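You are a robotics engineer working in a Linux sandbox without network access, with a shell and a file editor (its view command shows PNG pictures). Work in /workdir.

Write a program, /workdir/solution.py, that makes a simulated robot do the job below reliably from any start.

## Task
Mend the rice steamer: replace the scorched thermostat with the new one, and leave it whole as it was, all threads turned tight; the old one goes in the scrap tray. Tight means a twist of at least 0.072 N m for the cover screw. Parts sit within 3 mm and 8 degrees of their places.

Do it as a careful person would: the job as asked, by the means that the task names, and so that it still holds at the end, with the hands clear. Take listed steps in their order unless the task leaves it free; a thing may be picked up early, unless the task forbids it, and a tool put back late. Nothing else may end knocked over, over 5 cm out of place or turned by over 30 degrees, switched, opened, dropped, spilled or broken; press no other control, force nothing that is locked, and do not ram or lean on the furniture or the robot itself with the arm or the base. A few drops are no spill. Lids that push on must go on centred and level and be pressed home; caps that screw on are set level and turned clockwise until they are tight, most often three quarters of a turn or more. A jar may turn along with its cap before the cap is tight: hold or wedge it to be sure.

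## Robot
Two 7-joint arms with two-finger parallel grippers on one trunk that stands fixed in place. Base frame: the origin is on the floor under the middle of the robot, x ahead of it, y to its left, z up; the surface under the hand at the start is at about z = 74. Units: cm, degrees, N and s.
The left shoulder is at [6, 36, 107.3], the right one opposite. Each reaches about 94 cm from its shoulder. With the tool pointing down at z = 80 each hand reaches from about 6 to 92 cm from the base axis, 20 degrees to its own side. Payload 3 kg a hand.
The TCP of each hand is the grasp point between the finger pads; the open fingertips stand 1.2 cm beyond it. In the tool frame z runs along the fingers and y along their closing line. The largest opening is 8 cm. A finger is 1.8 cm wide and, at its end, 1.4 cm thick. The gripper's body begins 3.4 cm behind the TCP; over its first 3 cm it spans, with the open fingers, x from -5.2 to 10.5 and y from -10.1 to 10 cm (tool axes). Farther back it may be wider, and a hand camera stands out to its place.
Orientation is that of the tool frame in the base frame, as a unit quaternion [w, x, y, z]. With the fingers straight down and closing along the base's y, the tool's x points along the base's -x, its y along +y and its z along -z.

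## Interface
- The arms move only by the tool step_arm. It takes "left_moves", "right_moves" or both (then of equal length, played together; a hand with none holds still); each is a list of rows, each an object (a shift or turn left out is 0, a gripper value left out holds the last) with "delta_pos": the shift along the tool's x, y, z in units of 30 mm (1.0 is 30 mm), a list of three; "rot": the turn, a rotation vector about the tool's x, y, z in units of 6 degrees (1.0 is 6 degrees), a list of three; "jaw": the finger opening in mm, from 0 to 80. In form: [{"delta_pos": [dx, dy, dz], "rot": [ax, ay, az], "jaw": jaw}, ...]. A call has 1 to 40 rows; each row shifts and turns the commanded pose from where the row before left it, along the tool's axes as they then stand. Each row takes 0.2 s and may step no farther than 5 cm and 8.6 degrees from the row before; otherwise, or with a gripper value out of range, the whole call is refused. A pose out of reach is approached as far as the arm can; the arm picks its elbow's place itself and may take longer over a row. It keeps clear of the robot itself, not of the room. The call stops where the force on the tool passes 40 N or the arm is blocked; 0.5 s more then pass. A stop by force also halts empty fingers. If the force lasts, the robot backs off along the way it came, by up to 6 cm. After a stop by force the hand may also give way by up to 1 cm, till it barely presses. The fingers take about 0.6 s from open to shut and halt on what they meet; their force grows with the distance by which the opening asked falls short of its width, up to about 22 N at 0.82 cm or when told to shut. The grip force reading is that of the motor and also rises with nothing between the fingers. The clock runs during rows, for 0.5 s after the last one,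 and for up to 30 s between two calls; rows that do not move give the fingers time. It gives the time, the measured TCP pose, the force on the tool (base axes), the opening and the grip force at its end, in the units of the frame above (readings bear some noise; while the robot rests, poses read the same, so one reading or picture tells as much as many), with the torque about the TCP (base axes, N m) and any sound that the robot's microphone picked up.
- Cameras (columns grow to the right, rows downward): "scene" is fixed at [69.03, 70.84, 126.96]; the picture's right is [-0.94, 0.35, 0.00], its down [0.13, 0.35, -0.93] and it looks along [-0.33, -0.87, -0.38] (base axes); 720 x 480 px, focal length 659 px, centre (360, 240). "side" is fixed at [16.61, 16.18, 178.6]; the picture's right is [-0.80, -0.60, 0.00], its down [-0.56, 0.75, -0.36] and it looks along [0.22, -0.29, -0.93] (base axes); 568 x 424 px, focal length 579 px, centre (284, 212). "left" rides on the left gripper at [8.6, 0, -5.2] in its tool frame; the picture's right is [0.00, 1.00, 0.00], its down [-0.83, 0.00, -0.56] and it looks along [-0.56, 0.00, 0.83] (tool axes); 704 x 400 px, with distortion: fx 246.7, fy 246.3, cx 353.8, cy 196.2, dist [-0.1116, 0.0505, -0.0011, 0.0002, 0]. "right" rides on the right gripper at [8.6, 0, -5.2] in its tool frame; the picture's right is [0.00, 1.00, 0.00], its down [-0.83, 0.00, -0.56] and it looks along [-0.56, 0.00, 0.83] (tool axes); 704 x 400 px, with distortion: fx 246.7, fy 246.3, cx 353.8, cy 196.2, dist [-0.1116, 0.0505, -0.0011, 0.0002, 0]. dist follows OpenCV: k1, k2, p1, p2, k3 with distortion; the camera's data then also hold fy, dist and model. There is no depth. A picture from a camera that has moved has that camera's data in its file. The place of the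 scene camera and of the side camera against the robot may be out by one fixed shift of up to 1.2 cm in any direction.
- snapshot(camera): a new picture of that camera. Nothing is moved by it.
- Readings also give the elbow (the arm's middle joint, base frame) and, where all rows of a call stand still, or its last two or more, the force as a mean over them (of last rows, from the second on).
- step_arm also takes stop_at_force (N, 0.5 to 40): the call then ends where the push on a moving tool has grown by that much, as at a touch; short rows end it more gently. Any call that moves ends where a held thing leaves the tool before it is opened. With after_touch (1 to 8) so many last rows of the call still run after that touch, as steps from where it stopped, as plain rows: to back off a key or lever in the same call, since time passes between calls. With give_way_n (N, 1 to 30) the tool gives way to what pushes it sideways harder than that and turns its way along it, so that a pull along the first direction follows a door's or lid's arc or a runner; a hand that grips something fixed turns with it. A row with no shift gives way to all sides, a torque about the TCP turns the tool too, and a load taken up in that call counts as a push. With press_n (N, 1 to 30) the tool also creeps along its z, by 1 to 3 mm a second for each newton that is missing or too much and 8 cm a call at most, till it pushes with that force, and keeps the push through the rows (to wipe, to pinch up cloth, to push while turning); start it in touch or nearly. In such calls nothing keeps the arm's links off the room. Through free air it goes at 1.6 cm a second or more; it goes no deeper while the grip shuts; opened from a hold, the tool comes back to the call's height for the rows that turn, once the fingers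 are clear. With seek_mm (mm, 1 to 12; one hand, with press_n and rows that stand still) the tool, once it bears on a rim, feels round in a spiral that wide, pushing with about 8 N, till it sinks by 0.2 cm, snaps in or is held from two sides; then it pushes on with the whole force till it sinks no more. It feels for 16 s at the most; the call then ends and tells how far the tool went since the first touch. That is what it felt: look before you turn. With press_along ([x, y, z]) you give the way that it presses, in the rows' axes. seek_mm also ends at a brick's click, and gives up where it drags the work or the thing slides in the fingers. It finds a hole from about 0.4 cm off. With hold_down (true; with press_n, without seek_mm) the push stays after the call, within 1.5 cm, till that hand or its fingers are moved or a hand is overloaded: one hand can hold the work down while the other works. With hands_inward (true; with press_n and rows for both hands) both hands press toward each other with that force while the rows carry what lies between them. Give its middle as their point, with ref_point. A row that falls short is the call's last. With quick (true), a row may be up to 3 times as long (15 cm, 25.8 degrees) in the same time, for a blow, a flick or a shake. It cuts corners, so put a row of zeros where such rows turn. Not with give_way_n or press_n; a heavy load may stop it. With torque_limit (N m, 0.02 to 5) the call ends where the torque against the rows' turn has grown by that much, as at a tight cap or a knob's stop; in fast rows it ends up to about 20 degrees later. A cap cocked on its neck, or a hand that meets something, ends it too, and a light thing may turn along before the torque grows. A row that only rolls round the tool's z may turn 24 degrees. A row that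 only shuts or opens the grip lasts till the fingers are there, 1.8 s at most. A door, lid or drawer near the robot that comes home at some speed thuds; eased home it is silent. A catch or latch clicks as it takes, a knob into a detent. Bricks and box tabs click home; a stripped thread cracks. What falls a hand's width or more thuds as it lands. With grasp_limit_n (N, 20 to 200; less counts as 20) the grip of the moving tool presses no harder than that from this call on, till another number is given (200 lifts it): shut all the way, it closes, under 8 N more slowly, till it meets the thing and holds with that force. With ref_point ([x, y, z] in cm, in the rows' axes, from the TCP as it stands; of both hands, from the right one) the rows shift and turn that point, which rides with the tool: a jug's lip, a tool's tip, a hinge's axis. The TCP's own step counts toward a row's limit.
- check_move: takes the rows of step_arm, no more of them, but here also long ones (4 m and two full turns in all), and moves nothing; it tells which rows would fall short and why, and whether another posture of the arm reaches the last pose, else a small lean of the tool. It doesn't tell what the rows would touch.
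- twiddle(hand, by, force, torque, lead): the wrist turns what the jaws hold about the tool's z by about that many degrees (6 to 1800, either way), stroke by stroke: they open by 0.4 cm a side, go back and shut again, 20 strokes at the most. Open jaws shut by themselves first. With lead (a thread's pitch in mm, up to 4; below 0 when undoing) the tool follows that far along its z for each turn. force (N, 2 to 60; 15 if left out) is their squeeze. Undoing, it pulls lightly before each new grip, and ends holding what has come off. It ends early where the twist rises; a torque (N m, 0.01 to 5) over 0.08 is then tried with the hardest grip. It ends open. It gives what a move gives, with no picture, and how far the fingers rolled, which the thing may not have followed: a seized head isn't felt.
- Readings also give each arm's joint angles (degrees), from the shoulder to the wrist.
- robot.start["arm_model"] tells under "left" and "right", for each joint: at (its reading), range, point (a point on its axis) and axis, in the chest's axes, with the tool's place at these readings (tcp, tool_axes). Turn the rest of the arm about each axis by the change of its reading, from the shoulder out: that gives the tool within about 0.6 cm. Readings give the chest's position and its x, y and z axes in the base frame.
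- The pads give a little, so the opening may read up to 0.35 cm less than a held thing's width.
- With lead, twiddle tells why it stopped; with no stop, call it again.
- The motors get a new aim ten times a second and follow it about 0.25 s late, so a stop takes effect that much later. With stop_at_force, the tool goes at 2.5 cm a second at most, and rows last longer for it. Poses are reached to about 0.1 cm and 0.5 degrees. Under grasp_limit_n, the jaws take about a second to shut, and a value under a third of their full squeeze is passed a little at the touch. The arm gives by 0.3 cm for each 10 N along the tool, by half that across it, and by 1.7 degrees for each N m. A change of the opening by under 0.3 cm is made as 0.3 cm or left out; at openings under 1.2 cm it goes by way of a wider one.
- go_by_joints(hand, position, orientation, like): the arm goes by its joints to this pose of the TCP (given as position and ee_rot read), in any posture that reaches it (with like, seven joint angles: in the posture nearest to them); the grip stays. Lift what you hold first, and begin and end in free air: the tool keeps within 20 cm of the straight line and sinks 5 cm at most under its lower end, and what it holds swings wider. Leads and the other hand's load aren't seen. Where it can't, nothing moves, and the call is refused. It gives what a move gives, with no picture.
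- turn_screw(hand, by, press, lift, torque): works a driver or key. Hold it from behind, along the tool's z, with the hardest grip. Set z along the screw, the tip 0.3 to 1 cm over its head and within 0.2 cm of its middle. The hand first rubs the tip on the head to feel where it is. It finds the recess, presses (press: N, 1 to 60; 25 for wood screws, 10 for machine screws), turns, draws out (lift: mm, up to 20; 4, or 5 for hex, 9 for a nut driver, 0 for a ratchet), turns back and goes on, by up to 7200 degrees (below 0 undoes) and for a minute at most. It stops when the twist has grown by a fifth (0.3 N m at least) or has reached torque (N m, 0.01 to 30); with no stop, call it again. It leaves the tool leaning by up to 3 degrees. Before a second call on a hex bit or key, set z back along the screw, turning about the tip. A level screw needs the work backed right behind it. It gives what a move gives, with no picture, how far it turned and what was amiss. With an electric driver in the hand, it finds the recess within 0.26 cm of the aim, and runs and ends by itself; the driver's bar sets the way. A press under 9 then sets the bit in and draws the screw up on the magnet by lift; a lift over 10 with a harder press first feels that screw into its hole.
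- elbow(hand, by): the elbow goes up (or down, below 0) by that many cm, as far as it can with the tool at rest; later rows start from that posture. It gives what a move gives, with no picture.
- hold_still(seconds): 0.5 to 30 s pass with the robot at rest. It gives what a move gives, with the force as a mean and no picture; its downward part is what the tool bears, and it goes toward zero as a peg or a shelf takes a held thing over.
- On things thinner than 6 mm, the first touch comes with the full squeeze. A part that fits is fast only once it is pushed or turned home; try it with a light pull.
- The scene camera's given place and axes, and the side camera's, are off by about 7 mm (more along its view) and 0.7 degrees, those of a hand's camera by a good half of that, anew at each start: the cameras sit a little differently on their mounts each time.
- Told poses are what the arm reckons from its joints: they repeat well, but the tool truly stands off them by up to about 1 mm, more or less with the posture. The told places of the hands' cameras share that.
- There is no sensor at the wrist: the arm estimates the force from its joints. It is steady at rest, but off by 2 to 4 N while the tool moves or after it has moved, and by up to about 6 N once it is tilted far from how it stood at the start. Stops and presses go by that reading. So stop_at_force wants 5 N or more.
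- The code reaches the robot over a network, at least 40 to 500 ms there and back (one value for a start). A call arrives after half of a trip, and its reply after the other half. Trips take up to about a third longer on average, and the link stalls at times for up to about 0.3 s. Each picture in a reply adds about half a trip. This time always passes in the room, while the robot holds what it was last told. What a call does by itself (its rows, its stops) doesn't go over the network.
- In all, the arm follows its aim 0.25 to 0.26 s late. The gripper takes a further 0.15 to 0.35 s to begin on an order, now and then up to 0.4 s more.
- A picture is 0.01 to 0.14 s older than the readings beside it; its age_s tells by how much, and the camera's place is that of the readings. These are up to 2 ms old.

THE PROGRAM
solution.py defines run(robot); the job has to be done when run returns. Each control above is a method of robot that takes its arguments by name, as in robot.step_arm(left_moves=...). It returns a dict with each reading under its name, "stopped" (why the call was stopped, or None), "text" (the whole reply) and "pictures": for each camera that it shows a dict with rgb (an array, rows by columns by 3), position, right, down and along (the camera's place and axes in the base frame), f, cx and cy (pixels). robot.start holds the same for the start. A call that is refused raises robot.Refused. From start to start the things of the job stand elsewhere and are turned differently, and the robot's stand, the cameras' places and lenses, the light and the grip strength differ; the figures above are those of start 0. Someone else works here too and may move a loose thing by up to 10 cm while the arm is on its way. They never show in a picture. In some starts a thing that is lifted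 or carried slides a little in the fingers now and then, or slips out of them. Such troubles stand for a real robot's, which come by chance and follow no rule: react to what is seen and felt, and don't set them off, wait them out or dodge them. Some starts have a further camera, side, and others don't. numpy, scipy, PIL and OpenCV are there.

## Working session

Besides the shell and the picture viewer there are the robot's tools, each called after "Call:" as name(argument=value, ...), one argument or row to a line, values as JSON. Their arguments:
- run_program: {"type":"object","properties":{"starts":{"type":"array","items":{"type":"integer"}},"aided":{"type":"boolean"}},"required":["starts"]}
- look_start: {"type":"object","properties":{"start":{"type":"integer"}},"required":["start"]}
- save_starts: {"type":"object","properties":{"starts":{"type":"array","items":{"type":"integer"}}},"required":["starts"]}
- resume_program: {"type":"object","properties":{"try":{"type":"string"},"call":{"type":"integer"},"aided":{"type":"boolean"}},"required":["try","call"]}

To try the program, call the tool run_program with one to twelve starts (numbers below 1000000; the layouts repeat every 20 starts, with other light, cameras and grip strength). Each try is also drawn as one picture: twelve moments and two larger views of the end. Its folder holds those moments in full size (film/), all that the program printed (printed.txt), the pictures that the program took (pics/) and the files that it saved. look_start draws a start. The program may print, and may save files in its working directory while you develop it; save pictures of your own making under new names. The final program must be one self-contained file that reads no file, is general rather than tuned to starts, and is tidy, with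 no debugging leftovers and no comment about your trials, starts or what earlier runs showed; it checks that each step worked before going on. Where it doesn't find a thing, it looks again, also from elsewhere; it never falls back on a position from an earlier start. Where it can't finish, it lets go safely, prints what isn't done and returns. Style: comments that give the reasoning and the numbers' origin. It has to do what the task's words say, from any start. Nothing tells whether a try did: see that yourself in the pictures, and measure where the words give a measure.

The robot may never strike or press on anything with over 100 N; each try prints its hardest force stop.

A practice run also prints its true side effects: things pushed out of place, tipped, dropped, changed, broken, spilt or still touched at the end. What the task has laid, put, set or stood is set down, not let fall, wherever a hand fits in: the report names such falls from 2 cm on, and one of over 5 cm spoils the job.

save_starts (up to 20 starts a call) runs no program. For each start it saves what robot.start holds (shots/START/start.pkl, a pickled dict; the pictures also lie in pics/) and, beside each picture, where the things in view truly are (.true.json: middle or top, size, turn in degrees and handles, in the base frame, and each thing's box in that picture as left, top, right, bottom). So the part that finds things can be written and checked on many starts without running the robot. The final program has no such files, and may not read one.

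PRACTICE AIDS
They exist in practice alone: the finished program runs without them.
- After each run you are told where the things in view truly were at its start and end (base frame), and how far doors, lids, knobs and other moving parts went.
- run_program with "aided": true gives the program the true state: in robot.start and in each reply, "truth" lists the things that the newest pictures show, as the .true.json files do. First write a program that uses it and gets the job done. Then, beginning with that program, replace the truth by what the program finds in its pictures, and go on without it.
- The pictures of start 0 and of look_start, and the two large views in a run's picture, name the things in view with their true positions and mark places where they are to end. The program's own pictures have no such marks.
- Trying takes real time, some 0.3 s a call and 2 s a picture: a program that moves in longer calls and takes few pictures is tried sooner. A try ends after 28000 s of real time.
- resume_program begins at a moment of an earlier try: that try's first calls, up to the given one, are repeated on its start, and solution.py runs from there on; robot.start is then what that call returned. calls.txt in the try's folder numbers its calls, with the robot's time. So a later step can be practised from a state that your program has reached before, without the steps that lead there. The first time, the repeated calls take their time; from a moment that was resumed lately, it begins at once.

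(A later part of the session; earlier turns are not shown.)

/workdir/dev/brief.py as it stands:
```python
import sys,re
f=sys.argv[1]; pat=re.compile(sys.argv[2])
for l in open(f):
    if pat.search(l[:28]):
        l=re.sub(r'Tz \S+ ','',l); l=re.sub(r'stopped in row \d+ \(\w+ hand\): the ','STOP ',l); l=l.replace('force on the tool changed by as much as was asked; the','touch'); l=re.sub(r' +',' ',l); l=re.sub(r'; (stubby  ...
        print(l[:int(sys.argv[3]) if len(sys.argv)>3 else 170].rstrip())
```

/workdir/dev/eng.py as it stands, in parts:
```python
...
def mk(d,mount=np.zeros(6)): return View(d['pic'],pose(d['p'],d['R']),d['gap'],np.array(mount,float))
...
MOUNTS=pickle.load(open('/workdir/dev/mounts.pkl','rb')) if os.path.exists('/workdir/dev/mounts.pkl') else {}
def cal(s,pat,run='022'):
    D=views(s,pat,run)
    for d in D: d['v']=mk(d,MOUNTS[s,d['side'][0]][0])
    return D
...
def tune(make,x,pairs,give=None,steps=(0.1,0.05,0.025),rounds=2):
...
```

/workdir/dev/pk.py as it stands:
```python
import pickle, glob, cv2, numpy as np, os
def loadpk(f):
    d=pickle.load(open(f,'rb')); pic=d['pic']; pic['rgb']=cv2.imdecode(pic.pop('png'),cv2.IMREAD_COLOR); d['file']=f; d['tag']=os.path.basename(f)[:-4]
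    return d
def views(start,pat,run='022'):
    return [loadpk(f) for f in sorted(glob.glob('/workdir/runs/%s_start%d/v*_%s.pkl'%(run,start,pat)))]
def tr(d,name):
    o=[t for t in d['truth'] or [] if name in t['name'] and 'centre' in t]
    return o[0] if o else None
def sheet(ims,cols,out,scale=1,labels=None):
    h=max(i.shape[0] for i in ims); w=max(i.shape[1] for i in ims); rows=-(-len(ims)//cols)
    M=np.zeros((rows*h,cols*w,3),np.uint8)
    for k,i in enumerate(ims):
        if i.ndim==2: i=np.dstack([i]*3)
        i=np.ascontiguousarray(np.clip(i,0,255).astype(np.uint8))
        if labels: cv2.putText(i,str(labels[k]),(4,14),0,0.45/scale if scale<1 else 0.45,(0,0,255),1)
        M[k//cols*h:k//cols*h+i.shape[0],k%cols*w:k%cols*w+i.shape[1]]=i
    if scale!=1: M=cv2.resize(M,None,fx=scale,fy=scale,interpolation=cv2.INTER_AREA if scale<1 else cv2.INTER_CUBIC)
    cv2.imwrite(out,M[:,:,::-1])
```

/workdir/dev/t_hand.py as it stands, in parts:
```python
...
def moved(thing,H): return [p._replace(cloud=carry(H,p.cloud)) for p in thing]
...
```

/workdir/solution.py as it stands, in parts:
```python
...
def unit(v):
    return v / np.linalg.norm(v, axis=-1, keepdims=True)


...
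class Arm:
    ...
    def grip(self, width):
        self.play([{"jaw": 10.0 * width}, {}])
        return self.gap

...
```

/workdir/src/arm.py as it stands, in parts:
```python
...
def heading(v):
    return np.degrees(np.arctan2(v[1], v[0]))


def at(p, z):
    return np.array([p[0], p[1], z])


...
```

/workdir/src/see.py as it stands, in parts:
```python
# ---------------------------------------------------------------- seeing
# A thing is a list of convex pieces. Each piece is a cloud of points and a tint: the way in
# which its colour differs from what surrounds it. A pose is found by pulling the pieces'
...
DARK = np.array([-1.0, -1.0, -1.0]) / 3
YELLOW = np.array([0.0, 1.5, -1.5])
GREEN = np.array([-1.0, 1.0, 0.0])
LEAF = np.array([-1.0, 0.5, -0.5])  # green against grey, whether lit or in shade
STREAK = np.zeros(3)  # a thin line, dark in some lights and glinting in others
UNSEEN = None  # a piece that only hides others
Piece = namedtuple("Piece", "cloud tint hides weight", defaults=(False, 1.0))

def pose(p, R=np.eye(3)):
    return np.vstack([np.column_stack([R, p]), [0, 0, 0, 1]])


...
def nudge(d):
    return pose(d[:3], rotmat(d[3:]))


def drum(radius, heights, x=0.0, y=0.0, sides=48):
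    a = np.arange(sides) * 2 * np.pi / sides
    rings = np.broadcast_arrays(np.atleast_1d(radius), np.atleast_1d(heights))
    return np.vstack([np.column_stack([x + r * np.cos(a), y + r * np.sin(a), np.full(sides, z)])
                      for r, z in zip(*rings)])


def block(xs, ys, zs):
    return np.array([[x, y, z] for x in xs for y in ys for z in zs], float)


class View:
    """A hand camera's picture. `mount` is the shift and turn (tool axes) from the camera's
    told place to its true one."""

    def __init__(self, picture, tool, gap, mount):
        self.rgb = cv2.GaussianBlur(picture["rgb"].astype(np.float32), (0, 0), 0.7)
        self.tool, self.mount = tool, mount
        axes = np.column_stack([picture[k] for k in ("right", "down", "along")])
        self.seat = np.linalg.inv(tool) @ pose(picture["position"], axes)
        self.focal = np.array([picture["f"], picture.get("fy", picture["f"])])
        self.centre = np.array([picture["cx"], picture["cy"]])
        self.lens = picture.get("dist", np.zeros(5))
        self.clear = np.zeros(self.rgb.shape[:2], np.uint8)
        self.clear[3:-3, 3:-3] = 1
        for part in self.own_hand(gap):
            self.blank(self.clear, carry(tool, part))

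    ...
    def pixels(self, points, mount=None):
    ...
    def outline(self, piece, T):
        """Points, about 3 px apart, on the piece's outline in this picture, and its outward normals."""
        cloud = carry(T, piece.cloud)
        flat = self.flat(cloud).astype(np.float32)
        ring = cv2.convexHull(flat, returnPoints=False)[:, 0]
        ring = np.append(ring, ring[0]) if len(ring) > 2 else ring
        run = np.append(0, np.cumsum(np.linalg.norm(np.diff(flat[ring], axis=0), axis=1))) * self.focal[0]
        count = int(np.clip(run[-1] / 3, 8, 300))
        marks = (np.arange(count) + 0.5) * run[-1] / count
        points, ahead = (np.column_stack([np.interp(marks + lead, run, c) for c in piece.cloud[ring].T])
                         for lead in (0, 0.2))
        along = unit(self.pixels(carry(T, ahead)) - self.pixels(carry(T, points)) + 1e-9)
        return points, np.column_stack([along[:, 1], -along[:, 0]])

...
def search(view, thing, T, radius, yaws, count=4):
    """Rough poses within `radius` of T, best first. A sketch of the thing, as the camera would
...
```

View /workdir/pics/b.png

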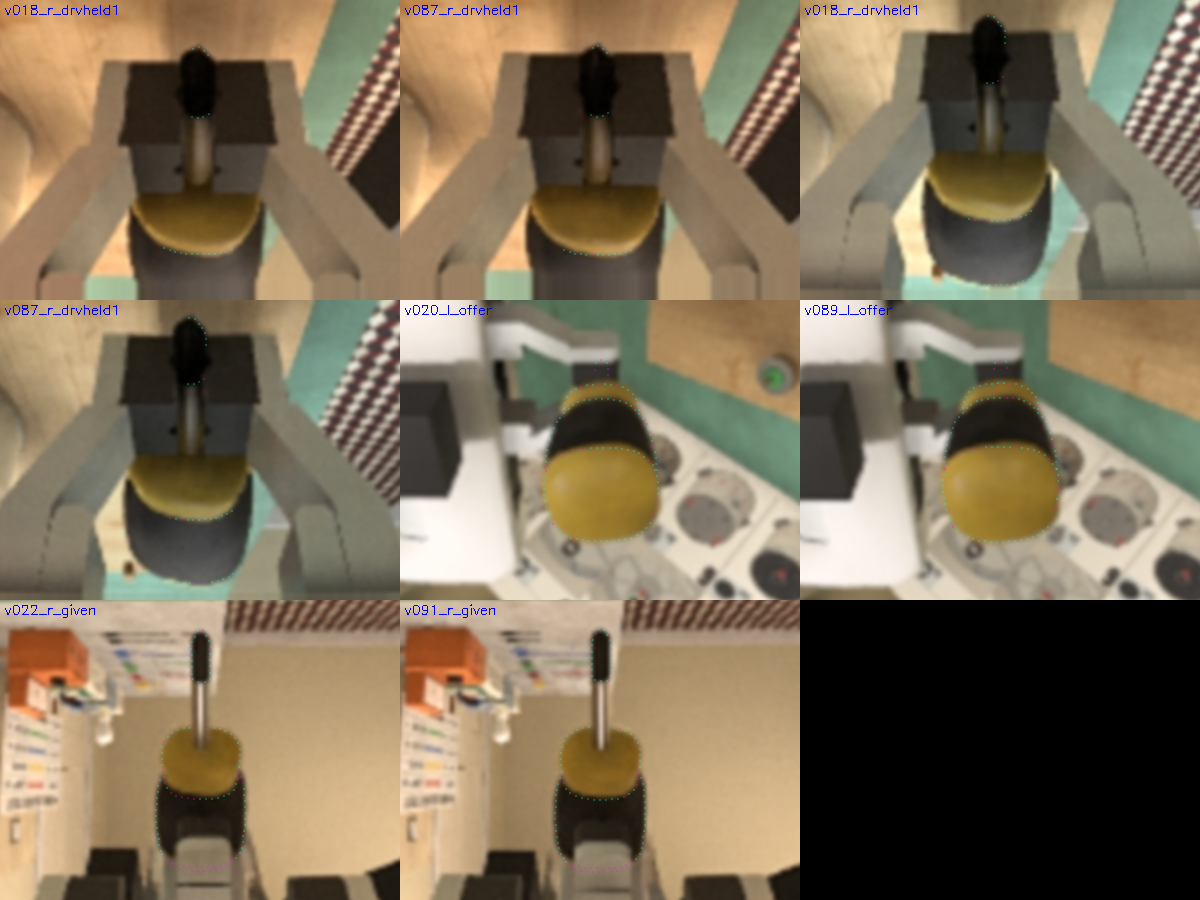

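```bash
cd /workdir/dev && cat > t_bat.py <<'E'
from eng import *
S=(1,2,3,4,5,6,7,8,9,10,14,18)
pairs=[(cal(s,'l_battens')[0]['v'],pose(at(MOUNTS[s,'l'][1][:3,3]+[2.5,23.5,0],75.2))) for s in S]
for tint in (DARK,2*DARK):
    make=lambda x:[Piece(block((-x[0],x[0]),(s*x[1]-x[2],s*x[1]+x[2]),(0,x[3])),tint) for s in(-1,1)]
    x,b,p=tune(make,[5.5,5.35,.35,1.0],pairs,give=[[.5,.5,0,0,0,1]]*12,steps=(0.1,0.05),rounds=2); print(x,b)
    B=make(x)
    for v,T in pairs:
        F=[fit([v],B,c,[1,1,0,0,0,5])[:2] for c in search(v,B,T@nudge(np.array([-2.5,-3,0,0,0,0])),12,list(range(-90,90,10)),6)]
        F.sort(key=lambda f:-f[1]); print(F[0][0][:2,3]-T[:2,3],'%.1f'%heading(F[0][0][:3,0]),np.array([f[1] for f in F]))
E
python3 t_bat.py
```

```text
[5.5  5.5  0.45 0.9 ] 0.8101271824595838
[-0.03  0.04] 0.3 [0.9  0.74 0.74 0.63 0.62 0.55]
[-0.06 -0.02] 0.2 [0.87 0.72 0.7  0.65 0.53 0.49]
[-0.02 -0.05] 0.4 [0.88 0.74 0.7  0.63 0.56 0.53]
[-0.01  0.06] 0.5 [0.9  0.74 0.73 0.64 0.58 0.53]
[-0.    0.01] -0.2 [0.87 0.75 0.72 0.63 0.58 0.55]
[0.04 0.01] -0.0 [0.9  0.74 0.74 0.64 0.55 0.48]
[-0.03 -0.04] 0.0 [0.9  0.77 0.74 0.64 0.55 0.54]
[-0.03 -0.05] -0.1 [0.92 0.75 0.72 0.64 0.54 0.53]
[-0.07 -0.03] -0.1 [0.85 0.73 0.71 0.63 0.57 0.49]
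[0.01 0.01] 0.1 [0.87 0.72 0.7  0.63 0.58 0.53]
[-0.01 -0.03] 0.2 [0.89 0.72 0.72 0.61 0.59 0.53]
[-0.04 -0.08] 0.3 [0.72 0.59 0.56 0.55 0.49 0.41]
[5.5  5.5  0.45 0.9 ] 0.8723984738106791
[-0.03  0.04] 0.3 [0.97 0.82 0.8  0.7  0.67 0.56]
[-0.06 -0.02] 0.2 [0.95 0.81 0.79 0.71 0.63 0.54]
[-0.02 -0.05] 0.4 [0.92 0.78 0.76 0.62 0.61 0.56]
[-0.    0.06] 0.5 [0.97 0.83 0.82 0.66 0.66 0.57]
[-0.01  0.01] -0.2 [0.94 0.81 0.79 0.65 0.62 0.57]
[0.04 0.01] -0.0 [0.96 0.78 0.78 0.63 0.62 0.55]
[-0.03 -0.04] 0.0 [0.97 0.84 0.79 0.66 0.61 0.59]
[-0.02 -0.05] -0.0 [0.98 0.84 0.81 0.67 0.62 0.56]
[-0.06 -0.03] -0.1 [0.94 0.8  0.78 0.68 0.58 0.54]
[0.01 0.01] 0.2 [0.95 0.8  0.8  0.69 0.64 0.57]
[-0.01 -0.04] 0.2 [0.95 0.79 0.78 0.65 0.61 0.55]
[-0.03 -0.08] 0.3 [0.78 0.63 0.62 0.53 0.46 0.43]
```

```bash
cd /workdir && for s in 10 14 18 2 5 7 9; do echo "== $s"; grep -A1 "slow" runs/022_start$s/printed.txt | grep -B1 "screw done" | grep -v "^--" | cut -c1-215; done; python3 dev/brief.py runs/022_start10/printed.txt '.' 190 | tail -34 | cut -c1-170; cd dev; python3 -c "
from eng import *
for s in (2,7):
  for h in 'lr':
    X=np.array([mk(d).seat[:3,3] for d in views(s,h+'_*')]); print(X.mean(0),X.std(0)*10,np.abs(X-X.mean(0)).max(0)*10)
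"
```

```text
== 10
    slow [(-0.21, -92.0), (-0.01, -92.0), (0.04, -92.0), (-0.09, -92.0), (0.62, -92.0), (0.68, -91.0)] -7.97
 643 l screw done [50.85 -2.07 89.32] F [ 0.  -0.1  0.6] Tz -0.14 o 2.58 31.0 | cover sc [53.3, -5.1, 75.6] y-92.0 t72 rel[ 2.65 -2.46 13.8 ] ; cover sc [38.7, -8.5, 75.6] y42.0 t72 rel[ 6.81 11.94 13.72] ; stubby s
== 14
    slow [(0.29, 48.0), (0.34, 43.0), (0.62, 39.0), (0.41, 34.0)] -0.36
 750 l screw done [57.5  16.15 98.76] F [ 0.4 -1.9 -1.7] Tz 0.05 o 3.11 22.7 | cover sc [57.5, 16.6, 89.9] y33.0 t0 rel[0.43 0.13 8.86] ; cover sc [57.9, 1.3, 90.3] y-118.0 t1 rel[-14.35  -3.84   8.46] ; stubby s [5
    slow [(0.29, -176.0), (0.44, 179.0), (0.43, 174.0), (0.37, 169.0)] 0.03
 768 l screw done [57.89  1.33 99.06] F [ 0.3 -3.2 -0.5] Tz 0.04 o 3.11 23.1 | cover sc [57.5, 16.6, 89.9] y33.0 t0 rel[ 7.53 13.26  9.21] ; cover sc [57.8, 1.4, 90.3] y168.0 t0 rel[ 0.12 -0.02  8.76] ; stubby s [58
== 18
    slow [(0.1, -37.0), (0.15, -37.0), (0.33, -41.0), (0.22, -46.0), (0.31, -50.0)] 0.03
 783 l screw done [58.07 16.12 98.66] F [-1.1  1.4 -1.2] Tz -0.02 o 3.11 26.7 | cover sc [58.1, 16.4, 89.9] y-51.0 t0 rel[0.32 0.13 8.76] ; cover sc [57.9, 1.2, 90.3] y159.0 t0 rel[-13.64  -5.9    8.47] ; stubby s [
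    slow [(-0.12, -75.0), (0.02, -75.0), (0.36, -78.0), (0.45, -83.0), (0.52, -88.0)] -0.1
 980 l screw done [58.07  1.16 98.42] F [ 0.7  1.  -1.6] Tz 0.0 o 3.11 26.1 | cover sc [58.2, 16.1, 89.9] y-51.0 t0 rel[ 3.84 14.5   8.42] ; cover sc [57.9, 0.9, 89.9] y-89.0 t0 rel[ 0.15 -0.25  8.52] ; stubby s [58
== 2
    slow [(0.1, 166.0), (0.12, 161.0), (0.11, 156.0), (0.1, 151.0), (0.23, 146.0), (0.23, 141.0), (0.2, 136.0), (0.22, 131.0), (0.4, 126.0)] 0.05
 623 l screw done [47.98 20.93 98.26] F [ 0.2 -3.4 -6.7] Tz 0.05 o 3.09 35.8 | cover sc [47.9, 20.9, 90.6] y126.0 t3 rel[ 0.06 -0.05  7.66] ; cover sc [47.7, 5.7, 90.4] y152.0 t3 rel[  5.37 -14.3    7.78] ; stubby s
    slow [(0.08, -74.0), (0.1, -74.0), (0.39, -77.0), (0.42, -82.0), (0.42, -86.0)] 0.1
 724 l screw done [47.85  6.34 98.65] F [-1.8  0.5  0.3] Tz 0.02 o 3.09 35.3 | cover sc [48.0, 21.4, 89.9] y125.0 t0 rel[14.67 -3.44  8.74] ; cover sc [47.6, 6.2, 89.9] y-87.0 t0 rel[-0.18 -0.17  8.75] ; stubby s [4
== 5
    slow [(0.06, -62.0), (0.38, -66.0), (0.38, -71.0), (0.37, -75.0)] 0.07
 675 l screw done [52.83 16.02 98.3 ] F [ 0.6 -1.5 -5.2] Tz 0.13 o 3.1 29.1 | cover sc [52.9, 16.0, 90.5] y-77.0 t2 rel[0.07 0.13 7.8 ] ; cover sc [52.5, 0.8, 90.4] y-114.0 t2 rel[-15.13   0.47   8.07] ; stubby s [5
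    slow [(-0.07, 33.0), (0.04, 33.0), (0.14, 30.0), (0.37, 25.0), (0.17, 20.0), (0.11, 15.0), (0.29, 10.0), (0.29, 5.0), (0.47, 0.0)] 0.01
 781 l screw done [52.84  1.26 98.6 ] F [-0.8 -0.1  1.3] Tz -0.11 o 3.1 29.0 | cover sc [53.1, 16.5, 89.9] y-77.0 t0 rel[ 4.27 14.65  8.67] ; cover sc [52.5, 1.3, 89.9] y-1.0 t0 rel[ 0.34 -0.05  8.7 ] ; stubby s [52
== 7
    slow [(0.21, 165.0), (0.27, 160.0), (0.22, 155.0), (0.28, 151.0), (0.17, 146.0), (0.29, 141.0), (0.34, 136.0)] 0.06
 627 l screw done [57.98 21.04 98.7 ] F [ 1.  -0.1 -1.2] Tz -0.02 o 3.1 34.4 | cover sc [57.9, 21.3, 89.9] y135.0 t0 rel[0.24 0.05 8.8 ] ; cover sc [57.8, 6.1, 90.3] y75.0 t0 rel[-13.01  -7.4    8.36] ; stubby s [57
    slow [(0.05, -144.0), (0.31, -145.0), (0.41, -151.0), (0.45, -155.0)] 0.07
 721 l screw done [57.8   6.   98.69] F [1.  0.5 0.1] Tz 0.03 o 3.1 33.8 | cover sc [57.9, 21.3, 89.9] y135.0 t0 rel[15.17  2.02  8.78] ; cover sc [57.7, 6.1, 89.9] y-156.0 t0 rel[ 0.13 -0.17  8.79] ; stubby s [57.4
== 9
    slow [(0.06, -115.0), (0.1, -120.0), (0.15, -125.0), (0.14, -130.0), (0.15, -135.0), (0.22, -140.0), (0.29, -145.0), (0.37, -150.0)] 0.03
 704 l screw done [47.97 21.07 98.65] F [ 0.   0.8 -2.7] Tz -0.05 o 3.1 24.9 | cover sc [47.9, 21.5, 89.9] y-150.0 t0 rel[ 0.07 -0.48  8.75] ; cover sc [47.7, 6.3, 90.3] y166.0 t0 rel[-3.51 14.29  8.45] ; stubby s [
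    slow [(-0.04, -48.0), (0.14, -48.0), (0.23, -53.0), (0.14, -58.0), (0.23, -63.0), (0.34, -68.0), (0.37, -73.0)] -0.01
 806 l screw done [47.82  6.21 98.69] F [-0.9 -0.4 -1.7] Tz -0.17 o 3.1 25.2 | cover sc [48.0, 21.4, 89.9] y-151.0 t0 rel[15.2   0.19  8.77] ; cover sc [47.7, 6.2, 89.9] y-73.0 t0 rel[ 0.   -0.11  8.79] ; stubby s [
 2 -1.94 [47.1, 17.0, 86.6] 4.0 [-2.6 2.2 7.9] -186.5
 3 -3.01 [47.5, 15.3, 86.6] -77.0 [2.6 2. 5.8] -186.1
 4 -3.3 [48.1, 13.0, 90.3] -69.0 [0.3 1.5 9. ] -185.3
 5 -3.82 [48.7, 10.7, 89.6] -84.0 [0.7 1.7 9.5] -181.5
 6 -3.3 [44.9, -4.8, 76.6] -18.0 [-1.5 2.4 1.2] -179.5
 7 -5.8 [54.6, -5.9, 75.6] 103.0 [3. 4.7 2.3] 118.8 STOP arm was blocked (forearm
 slow [(-0.11, 103.0), (-0.21, 103.0), (-0.16, 103.0), (0.03, 103.0), (0.04, 103.0), (0.12, 103.0), (0.0, 103.0), (0.03, 103.0), (0.05, 103.0), (0.1, 103.0), (0.14, 103.0
 8 -7.87 [53.2, -5.1, 75.6] -93.0 [ 0.9 0.1 -0.4] 101.5 STOP torque grew by the amount
 slow [(0.06, -93.0), (0.17, -93.0), (0.09, -93.0), (0.08, -93.0), (0.09, -93.0), (0.25, -93.0), (0.12, -93.0), (0.12, -93.0), (0.15, -93.0), (0.19, -93.0), (-0.05, -92.0
 9 -7.67 [53.3, -5.1, 75.6] -92.0 [4.6 2.4 4. ] 113.1 STOP torque grew by the amount
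 slow [(-0.21, -92.0), (-0.01, -92.0), (0.04, -92.0), (-0.09, -92.0), (0.62, -92.0), (0.68, -91.0)] -7.97
 643 l screw done [50.85 -2.07 89.32] F [ 0. -0.1 0.6] o 2.58 31.0 | cover sc [53.3, -5.1, 75.6] y-92.0 t72 rel[ 2.65 -2.46 13.8 ] ; upturned [48.2, -3.8, 83.6] y83.0 t4 
 0 -5.78 [38.7, -8.5, 75.6] 42.0 [ 5.3 -0.8 1. ] -139.4 STOP torque grew by the amount
 slow [(-0.13, 42.0), (-0.07, 42.0), (0.22, 42.0), (0.0, 42.0), (0.07, 42.0), (0.07, 42.0), (0.06, 42.0), (0.09, 42.0), (-0.12, 42.0), (-0.01, 42.0), (0.0, 42.0), (-0.23,
 1 -10.08 [38.7, -8.5, 75.6] 42.0 [ 1.1 -0.8 0.4] 119.9
 2 -10.07 [38.7, -8.5, 75.6] 42.0 [-2.8 1.1 3.3] 119.8
 3 -10.19 [38.7, -8.5, 75.6] 42.0 [-1.1 0. 1.2] 119.9
 4 -10.22 [38.7, -8.5, 75.6] 42.0 [-0.8 0.1 2.9] 119.9
 5 -10.24 [38.7, -8.5, 75.6] 42.0 [-2.6 0.2 4.7] 120.0
 6 -10.21 [38.7, -8.5, 75.6] 42.0 [-1.5 -0.2 1.4] 120.0
 7 -10.22 [38.7, -8.5, 75.6] 42.0 [ 1.2 -0.1 -0.2] 119.9
 8 -10.24 [38.7, -8.5, 75.6] 42.0 [-2.5 1. 2.4] 120.0
 9 -10.24 [38.7, -8.5, 75.6] 42.0 [-3.3 0.6 6. ] 120.0
 10 -10.22 [38.7, -8.5, 75.6] 42.0 [ 0.4 -0.1 1.3] 119.8
 11 -10.17 [38.7, -8.5, 75.6] 42.0 [-0.6 0.3 2.9] 119.7
 12 -10.16 [38.7, -8.5, 75.6] 42.0 [-1.7 0.3 -0.5] 119.9
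 13 -10.16 [38.7, -8.5, 75.6] 42.0 [-0.4 0.4 -0.5] 119.9
 728 l screw done [39.53 -8.07 85.93] F [-0.4 0.4 -0.5] o 2.56 30.5 | cover sc [53.9, -5.0, 75.6] y-94.0 t72 rel[ 2.15 -13.33 11.85] ; upturned [52.2, -10.2, 83.7] y-28.0
 734 l drv back [ 44.94 4.18 109.51] F [ 1.4 -1.6 -0.3] o 2.56 30.1 | stubby s [47.2, 5.3, 111.0] y-2.0 t41 rel[-2.26 -0.26 -1.85] |
 740 r drv shut [4.5090e+01 2.0000e-02 1.0604e+02] F [0.8 1.3 0.2] o 0.0 23.3 | stubby s [47.2, 5.3, 110.9] y-2.0 t41 rel[-7.17 -2.11 0.29] |
 748 r drv low [32.01 -2.91 78.94] F [-1.7 0.8 -0.3] o 0.0 23.8 | stubby s [51.1, 7.7, 76.8] y69.0 t64 rel[-10. -19.21 3.56] |
 751 r drv down [32.01 -2.81 76.57] F [-0.3 1.5 0.1] o 0.0 23.5 | stubby s [51.1, 7.7, 76.8] y69.0 t64 rel[-10.19 -19.24 1. ] | STOP touch
 754 r drv laid [31.96 -3.01 82.99] F [-0.5 1.6 -1.2] o 2.59 0.0 | stubby s [51.1, 7.7, 76.8] y69.0 t64 rel[ -9.5 -19.35 7.41] |
END
[ 8.62  0.   -5.25] [0.28 0.35 0.17] [0.86 0.75 0.42]
[ 8.57  0.03 -5.27] [0.31 0.6  0.23] [1.31 1.2  0.82]
[ 8.62 -0.02 -5.26] [0.43 0.4  0.32] [1.53 0.83 0.74]
[ 8.55 -0.05 -5.3 ] [0.72 0.55 0.33] [2.31 1.74 0.9 ]
```

```bash
cd /workdir && python3 dev/brief.py runs/022_start14/printed.txt '.' 250 | tail -36 | cut -c1-235
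```

```text
 499 r lever2 placed [54.35 8.47 95.72] F [-0.2 -0.3 -0.8] o 1.63 0.1 | new ther [57.7, 8.5, 87.1] y-65.0 t0 rel[-3.37 0.07 8.61] ; switch l [54.4, 8.5, 89.3] y-90.0 t6 rel[-0.06 0.07 6.42] |
 519 l cover2 grip [60.27 32.09 77.99] F [-1. -1.9 -0.9] o 3.93 23.3 | rice ste [60.3, 32.1, 77.1] y-87.0 t0 rel[-0.03 0. 0.89] |
 521 l cover2 lift [60.28 32.13 78.77] F [-1.3 -0.3 -2.1] o 3.93 23.4 | rice ste [60.4, 32.1, 77.9] y-87.0 t1 rel[-0.12 -0.03 0.87] |
 522 l cover2 up [60.31 32.11 83.1 ] F [ 0. -2.5 -1.8] o 3.93 23.6 | rice ste [60.4, 32.1, 82.2] y-87.0 t0 rel[-0.09 -0.01 0.9 ] |
 526 l cover2 over [57.68 8.4 95.32] F [-3.6 -1.3 -5. ] o 3.93 23.1 | rice ste [57.8, 8.4, 94.4] y-90.0 t0 rel[-0.12 -0.01 0.92] |
 532 l cover2 down [57.57 8.55 92.39] F [ 0.1 -1.8 -0.5] o 3.93 23.2 | rice ste [57.7, 8.6, 91.5] y-90.0 t0 rel[-0.13 0.04 0.89] ; upturned [56.6, 8.5, 82.9] y-87.0 t0 rel[ 0.97 -0.1 9.49] | STOP touch
 536 l cover2 placed [57.53 8.55 97.47] F [-0.5 -2.2 -4. ] o 5.63 0.1 | rice ste [57.7, 8.6, 91.5] y-90.0 t0 rel[-0.16 0.05 5.97] ; upturned [56.6, 8.5, 82.9] y-87.0 t0 rel[ 0.96 -0.06 14.57] |
 553 r drv grip [42.05 -2.49 76.65] F [ 0.7 -1.6 -0.2] o 0.54 23.1 | stubby s [42.1, 0.5, 76.1] y-92.0 t166 rel[-2.9 0.06 0.9 ] |
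 555 r drv up [42.09 -2.4 79.95] F [ 0.2 0.4 -1.1] o 0.54 22.6 | stubby s [42.2, 0.6, 79.4] y-92.0 t166 rel[-2.91 -0. 0.91] |
 561 r drv show [4.4910e+01 6.0000e-02 1.0593e+02] F [ 1.6 1.2 -2.5] o 0.54 22.6 | stubby s [44.9, 2.7, 107.4] y-91.0 t128 rel[-2.9 0.01 0.84] |
 571 l drv shut [ 45.01 4.33 109.52] F [ 0.3 -1. 0.8] o 3.11 22.9 | stubby s [44.9, 2.7, 107.4] y-91.0 t128 rel[0.1 0.35 2.65] |
 571 l drv taken [ 45.01 4.33 109.52] F [ 0.3 -1. 0.8] o 3.11 22.9 | stubby s [44.9, 2.7, 107.4] y-91.0 t128 rel[0.1 0.35 2.65] |
 583 l cover touch [57.79 14.57 97.99] F [-0.7 -0.6 -1. ] o 3.11 23.2 | stubby s [57.7, 14.9, 95.3] y93.0 t83 rel[0.09 0.35 2.69] | STOP touch
 0 0.16 [57.7, 16.1, 90.4] -14.0 [-1.9 -1.7 9.3] -184.5
 1 0.03 [57.3, 16.1, 90.3] 164.0 [-4.4 -3.4 7. ] -184.6
 2 -0.01 [57.3, 16.1, 90.2] -21.0 [-1.3 0.6 7.9] -184.3
 3 -0.06 [57.3, 16.1, 90.2] 77.0 [-2.3 -0.5 8.1] -184.1
 4 -0.12 [57.3, 16.1, 90.1] 167.0 [-2.7 0.1 6.8] -183.4
 5 -0.15 [57.4, 16.1, 90.1] 18.0 [-0.3 -1.8 -3. ] -144.5 STOP torque grew by the amount
 slow [(0.08, 18.0), (-0.02, 14.0), (0.02, 9.0), (0.05, 3.0), (0.3, -2.0), (-0.03, -7.0), (0.07, -12.0), (0.22, -17.0), (-0.01, -21.0), (-0.11, -27.0), (0.03, -32.0), (0.0, -37.0), (0.12, -42.0), (0.22, -47.0)] -0.17
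 6 -0.2 [57.4, 16.1, 90.0] 133.0 [-2.8 -0.3 10.1] -148.5
 7 -0.25 [57.4, 16.1, 90.0] 49.0 [-0.7 -0.2 -1.3] -64.8 STOP torque grew by the amount
 slow [(0.05, 44.0), (-0.05, 40.0), (-0.05, 34.0), (0.13, 29.0), (0.03, 24.0), (0.11, 19.0), (0.04, 14.0), (-0.05, 9.0), (-0.19, 5.0), (0.16, -1.0), (0.02, -6.0), (0.07, -10.0), (0.14, -16.0), (0.13, -21.0)] -0.26
 8 -0.33 [57.4, 16.1, 90.0] 136.0 [-2.6 -1.5 8.6] -163.5
 9 -0.36 [57.4, 16.1, 89.9] 49.0 [-2. -1.8 -2. ] -77.5 STOP torque grew by the amount
 slow [(0.29, 48.0), (0.34, 43.0), (0.62, 39.0), (0.41, 34.0)] -0.36
 750 l screw done [57.5 16.15 98.76] F [ 0.4 -1.9 -1.7] o 3.11 22.7 | cover sc [57.5, 16.6, 89.9] y33.0 t0 rel[0.43 0.13 8.86] ; upturned [56.6, 8.9, 82.9] y-89.0 t0 rel[-6.7 -2.92 15.86] |
 0 0.03 [57.9, 1.4, 90.3] -174.0 [-0.3 -1.8 -0.5] -12.7 STOP torque grew by the amount
 slow [(0.29, -176.0), (0.44, 179.0), (0.43, 174.0), (0.37, 169.0)] 0.03
 768 l screw done [57.89 1.33 99.06] F [ 0.3 -3.2 -0.5] o 3.11 23.1 | cover sc [57.5, 16.6, 89.9] y33.0 t0 rel[ 7.53 13.26 9.21] ; upturned [56.6, 8.9, 82.9] y-89.0 t0 rel[ 4.71 6.01 16.18] |
 773 l drv back [ 45.04 4.27 109.56] F [ 0.5 -2.5 -0.9] o 3.11 23.0 | stubby s [44.9, 2.7, 107.5] y-90.0 t128 rel[0.15 0.35 2.57] |
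 782 r drv shut [ 4.495e+01 -4.000e-02 1.060e+02] F [ 1.5 0.3 -2.1] o 0.54 22.9 | stubby s [44.9, 2.7, 107.5] y-91.0 t128 rel[-3. 0.07 0.87] |
 791 r drv low [42.05 -2.43 78.97] F [ 0.2 -0.6 -0.3] o 0.54 22.9 | stubby s [42.1, 0.7, 78.4] y-92.0 t166 rel[-3.03 0.05 0.96] |
 795 r drv down [42.09 -2.39 76.52] F [-0.7 -1.5 1.2] o 0.54 22.5 | stubby s [42.2, 0.7, 76.1] y-92.0 t164 rel[-3.01 -0.01 0.8 ] | STOP touch
 798 r drv laid [42.09 -2.48 82.98] F [-0.4 0.2 -1. ] o 2.65 0.0 | stubby s [42.2, 0.7, 76.1] y-92.0 t166 rel[-2.29 -0.05 7.22] |
END
```

```bash
cd /workdir && cat > src/head.py <<'E'
"""Mends the rice steamer: swaps its scorched thermostat for the new one.

The steamer stands upside down on a wooden board. Under its screwed cover lie, from the top, a
switch lever, a spring and the thermostat. Everything is located with the two hand cameras, and
heights are confirmed by touch.

Poses are 4 x 4 matrices in the base frame (cm, degrees), but z counts from the top of the board.
"""
from collections import namedtuple

import cv2
import numpy as np
from numpy.linalg import inv, norm
from scipy.spatial.transform import Rotation


class Trouble(Exception):
    """The job cannot go on."""


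class Mishap(Trouble):
    """A step went wrong in a way that starting it again may cure."""


# ---------------------------------------------------------------- geometry
UP = np.array([0.0, 0.0, 1.0])
DOWN = np.diag([-1.0, 1.0, -1.0])  # fingers straight down, closing along y


def turn(axis, degrees):
    return Rotation.from_euler(axis, degrees, degrees=True).as_matrix()


def rotvec(R):
    return Rotation.from_matrix(R).as_rotvec(degrees=True)


def rotmat(v):
    return Rotation.from_rotvec(v, degrees=True).as_matrix()


def wrap(degrees):
    return (degrees + 180.0) % 360.0 - 180.0


def heading(v):
    return np.degrees(np.arctan2(v[1], v[0]))


def at(p, z):
    return np.array([p[0], p[1], z])


def down(yaw):
    return turn("z", yaw) @ DOWN


def pose(p=(0, 0, 0), R=np.eye(3)):
    return np.vstack([np.column_stack([R, p]), [0, 0, 0, 1]])


def nudge(d):
    return pose(d[:3], rotmat(d[3:]))


def raised(T, height):
    return pose(height * UP) @ T


def spins(T, step):
    """T turned about its own z in steps, all the way round."""
    return [T @ pose(R=turn("z", yaw)) for yaw in range(0, 360, step)]


def near(A, B, distance, angle):
    return norm(A[:3, 3] - B[:3, 3]) < distance and norm(rotvec(A[:3, :3].T @ B[:3, :3])) < angle


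def carry(T, points):
    return np.asarray(points, float) @ T[:3, :3].T + T[:3, 3]


E
python3 - <<'E'
s=open('/workdir/src/see.py').read()
a=s.index("def pose(p"); b=s.index("def drum(")
s=s[:a]+s[b:]
s=s.lstrip('\n')
s=s.replace("np.linalg.inv(","inv(").replace("np.linalg.norm(","norm(")
s=s.replace('''class View:''','''def moved(shape, T):
    return [piece._replace(cloud=carry(T, piece.cloud)) for piece in shape]


class View:''')
s=s.replace('''    def __init__(self, picture, tool, gap, mount):
        self.rgb = cv2.GaussianBlur(picture["rgb"].astype(np.float32), (0, 0), 0.7)
        self.tool, self.mount = tool, mount
        axes = np.column_stack([picture[k] for k in ("right", "down", "along")])
        self.seat = inv(tool) @ pose(picture["position"], axes)
''','''    def __init__(self, picture, tool, seat, mount, gap):
        self.rgb = cv2.GaussianBlur(picture["rgb"].astype(np.float32), (0, 0), 0.7)
        self.tool, self.seat, self.mount = tool, seat, mount
''')
s=s.replace('''    """A hand camera's picture. `mount` is the shift and turn (tool axes) from the camera's
    told place to its true one."""''','''    """A hand camera's picture. `seat` is the camera's told pose in the tool frame, and `mount`
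    the shift and turn from there to its true one."""''')
s=s.replace('''        along = unit(self.pixels(carry(T, ahead)) - self.pixels(carry(T, points)) + 1e-9)
        return points, np.column_stack([along[:, 1], -along[:, 0]])''','''        along = self.pixels(carry(T, ahead)) - self.pixels(carry(T, points)) + 1e-9
        return points, along[:, ::-1] * [1, -1] / norm(along, axis=1, keepdims=True)''')
import re
s=re.sub(r'\bthing\b(?=[,\]\):]| if| for| in)', 'shape', s)
s=s.replace("A thing is a list of convex pieces.","A thing's shape is a list of convex pieces.")
open('/workdir/src/see.py','w').write(s)
E
grep -n "thing" src/see.py
cat > src/things.py <<'E'


# ---------------------------------------------------------------- the things
# Sizes were taken off pictures. Each thing has its own axes, with z up as it rests.
def rounded(half_x, half_y, corner, heights):
    return np.vstack([drum(corner, heights, x * (half_x - corner), y * (half_y - corner), 16)
                      for x in (-1, 1) for y in (-1, 1)])


def barrel(stations, radii, squareness=2.0):
    """A body along x whose cross-section is a circle, or a rounded square."""
    a = np.arange(32) * np.pi / 16
    section = np.column_stack([np.cos(a), np.sin(a)])
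    section /= norm(section, squareness, axis=1, keepdims=True)
    return np.vstack([np.column_stack([np.full(32, x), r * section]) for x, r in zip(stations, radii)])


# Open steamer: origin in the middle of its rim, the lever's pivot post toward -x. The pieces are
# the rim, the heating plate, the screw posts with their holes, and the guide pins.
RIM = 14.6
SCREWS = np.array([[0.0, 7.6, 0.0], [0.0, -7.6, 0.0]])
STEAMER = [Piece(drum(8.78, 0.0, sides=96), DARK),
           Piece(drum(9.22, 0.0, sides=96), -DARK, False, 0.3),
           Piece(drum(6.62, -4.1, sides=96), -DARK, False, 0.3),
           *(Piece(drum(0.65, 0.0, x, y), -DARK, False, 3.0) for x, y, _ in SCREWS),
           *(Piece(drum(0.22, 0.0, x, y), DARK, False, 2.0) for x, y, _ in SCREWS),
           *(Piece(drum(0.5, -0.05, -s, s), -DARK, False, 2.0) for s in (5.4, -5.4))]

# Cover: origin in the middle of its top face. Disc, knob, vent slots and feet.
KNOB = 1.5
COVER = [Piece(drum(9.2, (0.0, -0.3), sides=96), DARK),
         Piece(drum(2.05, (0.0, KNOB)), UNSEEN, True),
         *(Piece(block((3.0, 4.9), (0.0,), (0.0,)) @ turn("z", a), STREAK) for a in range(0, 360, 15)),
         *(Piece(drum((0.8, 0.78), (0.0, 1.32), s * x, s * y), DARK, True, 0.5)
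           for x, y in ((-7.2, 2.02), (-6.22, -4.2)) for s in (1, -1))]

# Lever: origin in the middle of its underside, the hole for the thermostat's stem toward +x.
LEVER = [Piece(rounded(4.71, 0.9, 0.4, (0.0, 0.23)), YELLOW),
         Piece(block((-2.25, 1.4), (-0.27, 0.27), (0.2, 1.2)), UNSEEN, True),
         *(Piece(drum(0.26, 0.1, x), -YELLOW, False, 2.0) for x in (-3.68, 3.3))]

# Thermostats and spring: origin in the middle of the underside. The new thermostat mirrors what
# is round it, but for its flat top, which is greyer than wood, and its green collar.
STEM = Piece(drum(0.28, (2.2, 3.9)), UNSEEN, True)
NEW = [Piece(drum(1.9, 1.8), -1.3 * YELLOW, False, 0.5), Piece(drum(0.97, (1.8, 2.1)), LEAF, True), STEM]
OLD = [Piece(drum(1.9, (0.8, 1.8)), DARK), Piece(drum(0.97, (1.8, 2.1)), GREEN, True, 0.5), STEM]
SPRING = [Piece(drum(1.2, (0.0, 1.2)), UNSEEN)]

# Driver: origin at the tip, which points along +x. Butt, grip, collar, shaft and blackened tip.
DRIVER = [Piece(barrel((-9.7, -9.5, -9.15, -8.75), (0.35, 1.05, 1.5, 1.62), 2.8), YELLOW, True),
          Piece(barrel((-8.75, -7.4, -6.5, -5.52), (1.62, 1.66, 1.57, 1.28), 2.8), DARK, True),
          Piece(barrel((-5.52, -4.6, -4.45), (1.28, 1.33, 1.2), 2.8), YELLOW, True),
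          Piece(barrel((-4.45, -1.57), (0.28, 0.28)), UNSEEN, True),
          Piece(barrel((-1.57, -0.43, 0.0), (0.28, 0.28, 0.08)), DARK, True, 2.0)]

# The scrap tray, and the two battens that keep the cover's captive screws off the board.
TRAY = [Piece(rounded(6.5, 5.5, 1.2, (0.0, 2.8)), -GREEN)]
BATTENS = [Piece(block((-5.5, 5.5), (y - 0.45, y + 0.45), (0.0, 0.9)), 2 * DARK) for y in (-5.5, 5.5)]

# What a hand must keep clear of, in the steamer's axes: its body, switch panel and handles.
BULK = [drum(9.3, 1.8), block((-11.4, -8.0), (-3.6, 3.6), (0.0,)), block((-2.8, 2.8), (-11.3, 11.3), (-9.0,))]

# A grip: the tool's pose in the thing's axes, the steps in which it may be turned about the
# thing's z, the opening on the way in, the thing's width, and the opening to ask for.
# Fingertips reach 1.2 cm past the TCP; the heights keep them just off what lies below.
Grip = namedtuple("Grip", "tool step jaw width ask", defaults=(0.0,))
ROUND = 15
BY_KNOB = Grip(pose((0, 0, 1.4), DOWN), ROUND, 5.6, 3.93)
BY_RIB = Grip(pose((-0.2, 0, 1.55), DOWN), 180, 1.6, 0.53)
BY_COILS = Grip(pose((0, 0, 1.37), DOWN), ROUND, 3.2, 2.36, 1.9)
BY_BODY = Grip(pose((0, 0, 2.2), DOWN), ROUND, 4.8, 3.68)
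BY_SHAFT = Grip(pose((-1.85, 0, 0.44), turn("x", 180)), 360, 2.6, 0.53)
BY_HANDLE = Grip(pose((-7.5, 0, 0), turn("x", -90) @ turn("y", 90)), 360, 5.0, 3.1)


class Thing:
    """Something on the board, and the pose T in which it was last seen.

    period: the turn after which it looks the same. sure: the share of its outline that must lie
    on edges for it to count as found. rest: how it lies on the board. seat: its pose in the
    steamer."""

    def __init__(self, name, shape, period, sure, grip=None, rest=pose(), seat=None):
        self.name, self.shape, self.period, self.sure = name, shape, period, sure
        self.grip, self.rest, self.seat = grip, rest, seat
        self.T = None

    @property
    def p(self):
        return self.T[:3, 3]

    @property
    def cloud(self):
        return np.vstack([piece.cloud for piece in self.shape])
E
cat > src/arm.py <<'E'


# ---------------------------------------------------------------- moving
SAFE = 22.0  # TCP height at which fingers and small loads pass over the steamer
HIGH = 27.0  # the same with the driver hanging from the hand
STILL = [{}, {}]  # the arm follows 0.25 s late and creeps a little longer


class Arm:
    def __init__(self, robot, side):
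        self.robot, self.side, self.reply = robot, side, robot.start
        model = robot.start["arm_model"][side]
        self.wrist_range = np.array(model["range"][6], float) + [12, -12]
        self.wrist_sense = np.sign(np.dot(model["axis"][6], model["tool_axes"][2]))
        self.shoulder = np.array(model["point"][0][:2])
        self.floor = 75.2  # the table at about 74 and the board on it; a touch refines this
        self.seat = inv(self.T) @ self.lens_pose(robot.start["pictures"][side])
        self.mount = np.zeros(6)
        self.load = self.hold = self.held_by = None  # the held thing, its pose in the tool, the grip

    def read(self, name):
        return np.array(self.reply[f"{self.side}_{name}"], float)

    @property
    def T(self):
        R = Rotation.from_quat(np.roll(self.read("ee_rot"), -1)).as_matrix()
        return pose(self.read("position") - self.floor * UP, R)

    @property
    def p(self):
        return self.T[:3, 3]

    @property
    def yaw(self):
        return heading(-self.T[:3, 0])

    @property
    def gap(self):
        return float(self.read("opening"))

    def lens_pose(self, picture):
        axes = np.column_stack([picture[k] for k in ("right", "down", "along")])
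        return pose(picture["position"] - self.floor * UP, axes)

    def look(self):
        picture = self.robot.snapshot(camera=self.side)["pictures"][self.side]
        return View(picture, self.lens_pose(picture) @ inv(self.seat), self.seat, self.mount, self.gap)

    def roll_room(self, target=None):
        """How far the wrist can roll about the tool's z, here or over a target: (least, most)."""
        room = np.sort((self.wrist_range - self.read("joint angles")[6]) * self.wrist_sense)
        if target is not None:
            room -= heading(target[:2] - self.shoulder) - heading(self.p[:2] - self.shoulder)
        return room

    @staticmethod
    def roll_rows(angle, pace=22.0):
        n = int(np.ceil(abs(angle) / pace))
        return [{"rot": [0, 0, angle / n / 6]} for _ in range(n)]

    @staticmethod
    def line_rows(A, B, pace=4.0):
        shift, spin = B[:3, 3] - A[:3, 3], rotvec(A[:3, :3].T @ B[:3, :3])
        n = int(max(norm(shift) / pace, norm(spin) / 8.0)) + 1
        return [{"delta_pos": (shift @ A[:3, :3] @ rotmat(spin * k / n) / n / 3).tolist(),
                 "rot": (spin / n / 6).tolist()} for k in range(n)]

    def play(self, rows, **options):
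        """Runs the rows, and returns why they were stopped, if they were."""
        for i in range(0, len(rows), 40):
            self.reply = self.robot.step_arm(**{self.side + "_moves": rows[i:i + 40]}, **options)
            if self.load and self.gap < self.held_by.width - 0.3:
                raise Mishap(f"the {self.unload().name} slipped out of the fingers")
            if self.reply["stopped"]:
                break
        return self.reply["stopped"]

    def go(self, rows, goal, **options):
        if self.play(rows + STILL, **options) or not near(self.T, goal, 0.8, 4.0):
            raise Mishap(f"the {self.side} hand was stopped on its way")

    def move(self, goal, pace=4.0, **options):
        self.go(self.line_rows(self.T, goal, pace), goal, **options)

    def settle(self, goal, tries=2):
        """Takes out the millimetre by which a move misses its end."""
        for _ in range(tries):
            if not near(self.T, goal, 0.04, 0.35):
                self.move(goal)

    def travel(self, goal, jaw=None, height=SAFE):
        """Up, round by the way for which the wrist has room, across and down."""
        start, end = self.T, goal[:3, 3]
        rel = start[:3, :3].T @ goal[:3, :3]
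        roll = heading([rel[0, 0] + rel[1, 1], rel[1, 0] - rel[0, 1]])
        least, most = self.roll_room(end)
        roll = min((roll, roll - 360, roll + 360), key=lambda r: max(least - r, r - most, 0) + abs(r) / 1e3)
        if abs(roll) < 20 and norm((end - self.p)[:2]) < 2.0:
            height = max(self.p[2], end[2])
        top, over = (raised(T, max(height - T[2, 3], 0)) for T in (start, goal))
        rows = self.line_rows(start, top)
        if abs(roll) >= 20:
            rows += self.roll_rows(roll)
            top = top @ pose(R=turn("z", roll))
        rows += self.line_rows(top, over) + self.line_rows(over, goal)
        if jaw is not None:
            rows[0]["jaw"] = 10.0 * jaw
        self.go(rows, goal)

    def park(self):
        """Out to the arm's own side. Nearer to the trunk, the elbow would meet the wall behind."""
        self.travel(pose((50, 44 if self.side == "left" else -36, 28), down(self.yaw)), height=HIGH)

    def touch(self, goal):
        """Creeps toward the goal at 1 cm/s. True if it met something on the way."""
        return bool(self.play(self.line_rows(self.T, goal, 0.2), stop_at_force=5.0))

    def jaws(self, width):
        self.play([{"jaw": 10.0 * width}, {}])

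    def grasp(self, thing, grip, goal):
        """Goes in along the fingers to the goal, and takes hold."""
        start = self.T
        try:
            self.move(goal @ pose(-2.5 * UP), stop_at_force=12.0)
            self.settle(goal @ pose(-2.5 * UP), 1)
            self.move(goal, 0.5, stop_at_force=8.0)
            self.settle(goal, 1)
            self.jaws(grip.ask)
            if abs(self.gap - grip.width) > 0.25:
                raise Mishap(f"the fingers did not close on the {thing.name}")
        except Mishap:
            self.jaws(grip.jaw)
            self.move(start, 2.0)
            raise
        # The pads centre the thing between them; along the other axes any miss stays.
        miss = carry(inv(self.T), goal[:3, 3]) * [1, 0, 1]
        self.load, self.hold, self.held_by = thing, pose(miss) @ inv(goal) @ thing.T, grip

    def unload(self):
        thing, self.load = self.load, None
        thing.T = self.T @ self.hold
        return thing

    def release(self, back):
        """Opens and draws back along the fingers."""
        self.unload()
        self.jaws(self.held_by.jaw)
        self.move(self.T @ pose(-back * UP), 2.0)
E
python3 -c "
exec(open('/workdir/src/head.py').read()); print((turn('x', -90) @ turn('y', 90)).round(2))"
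```

```text
2:# A thing's shape is a list of convex pieces. Each piece is a cloud of points and a tint: the way in
76:        """Leaves out the part of the picture that a held thing fills."""
[[ 0.  0.  1.]
 [-1.  0.  0.]
 [-0. -1.  0.]]
```

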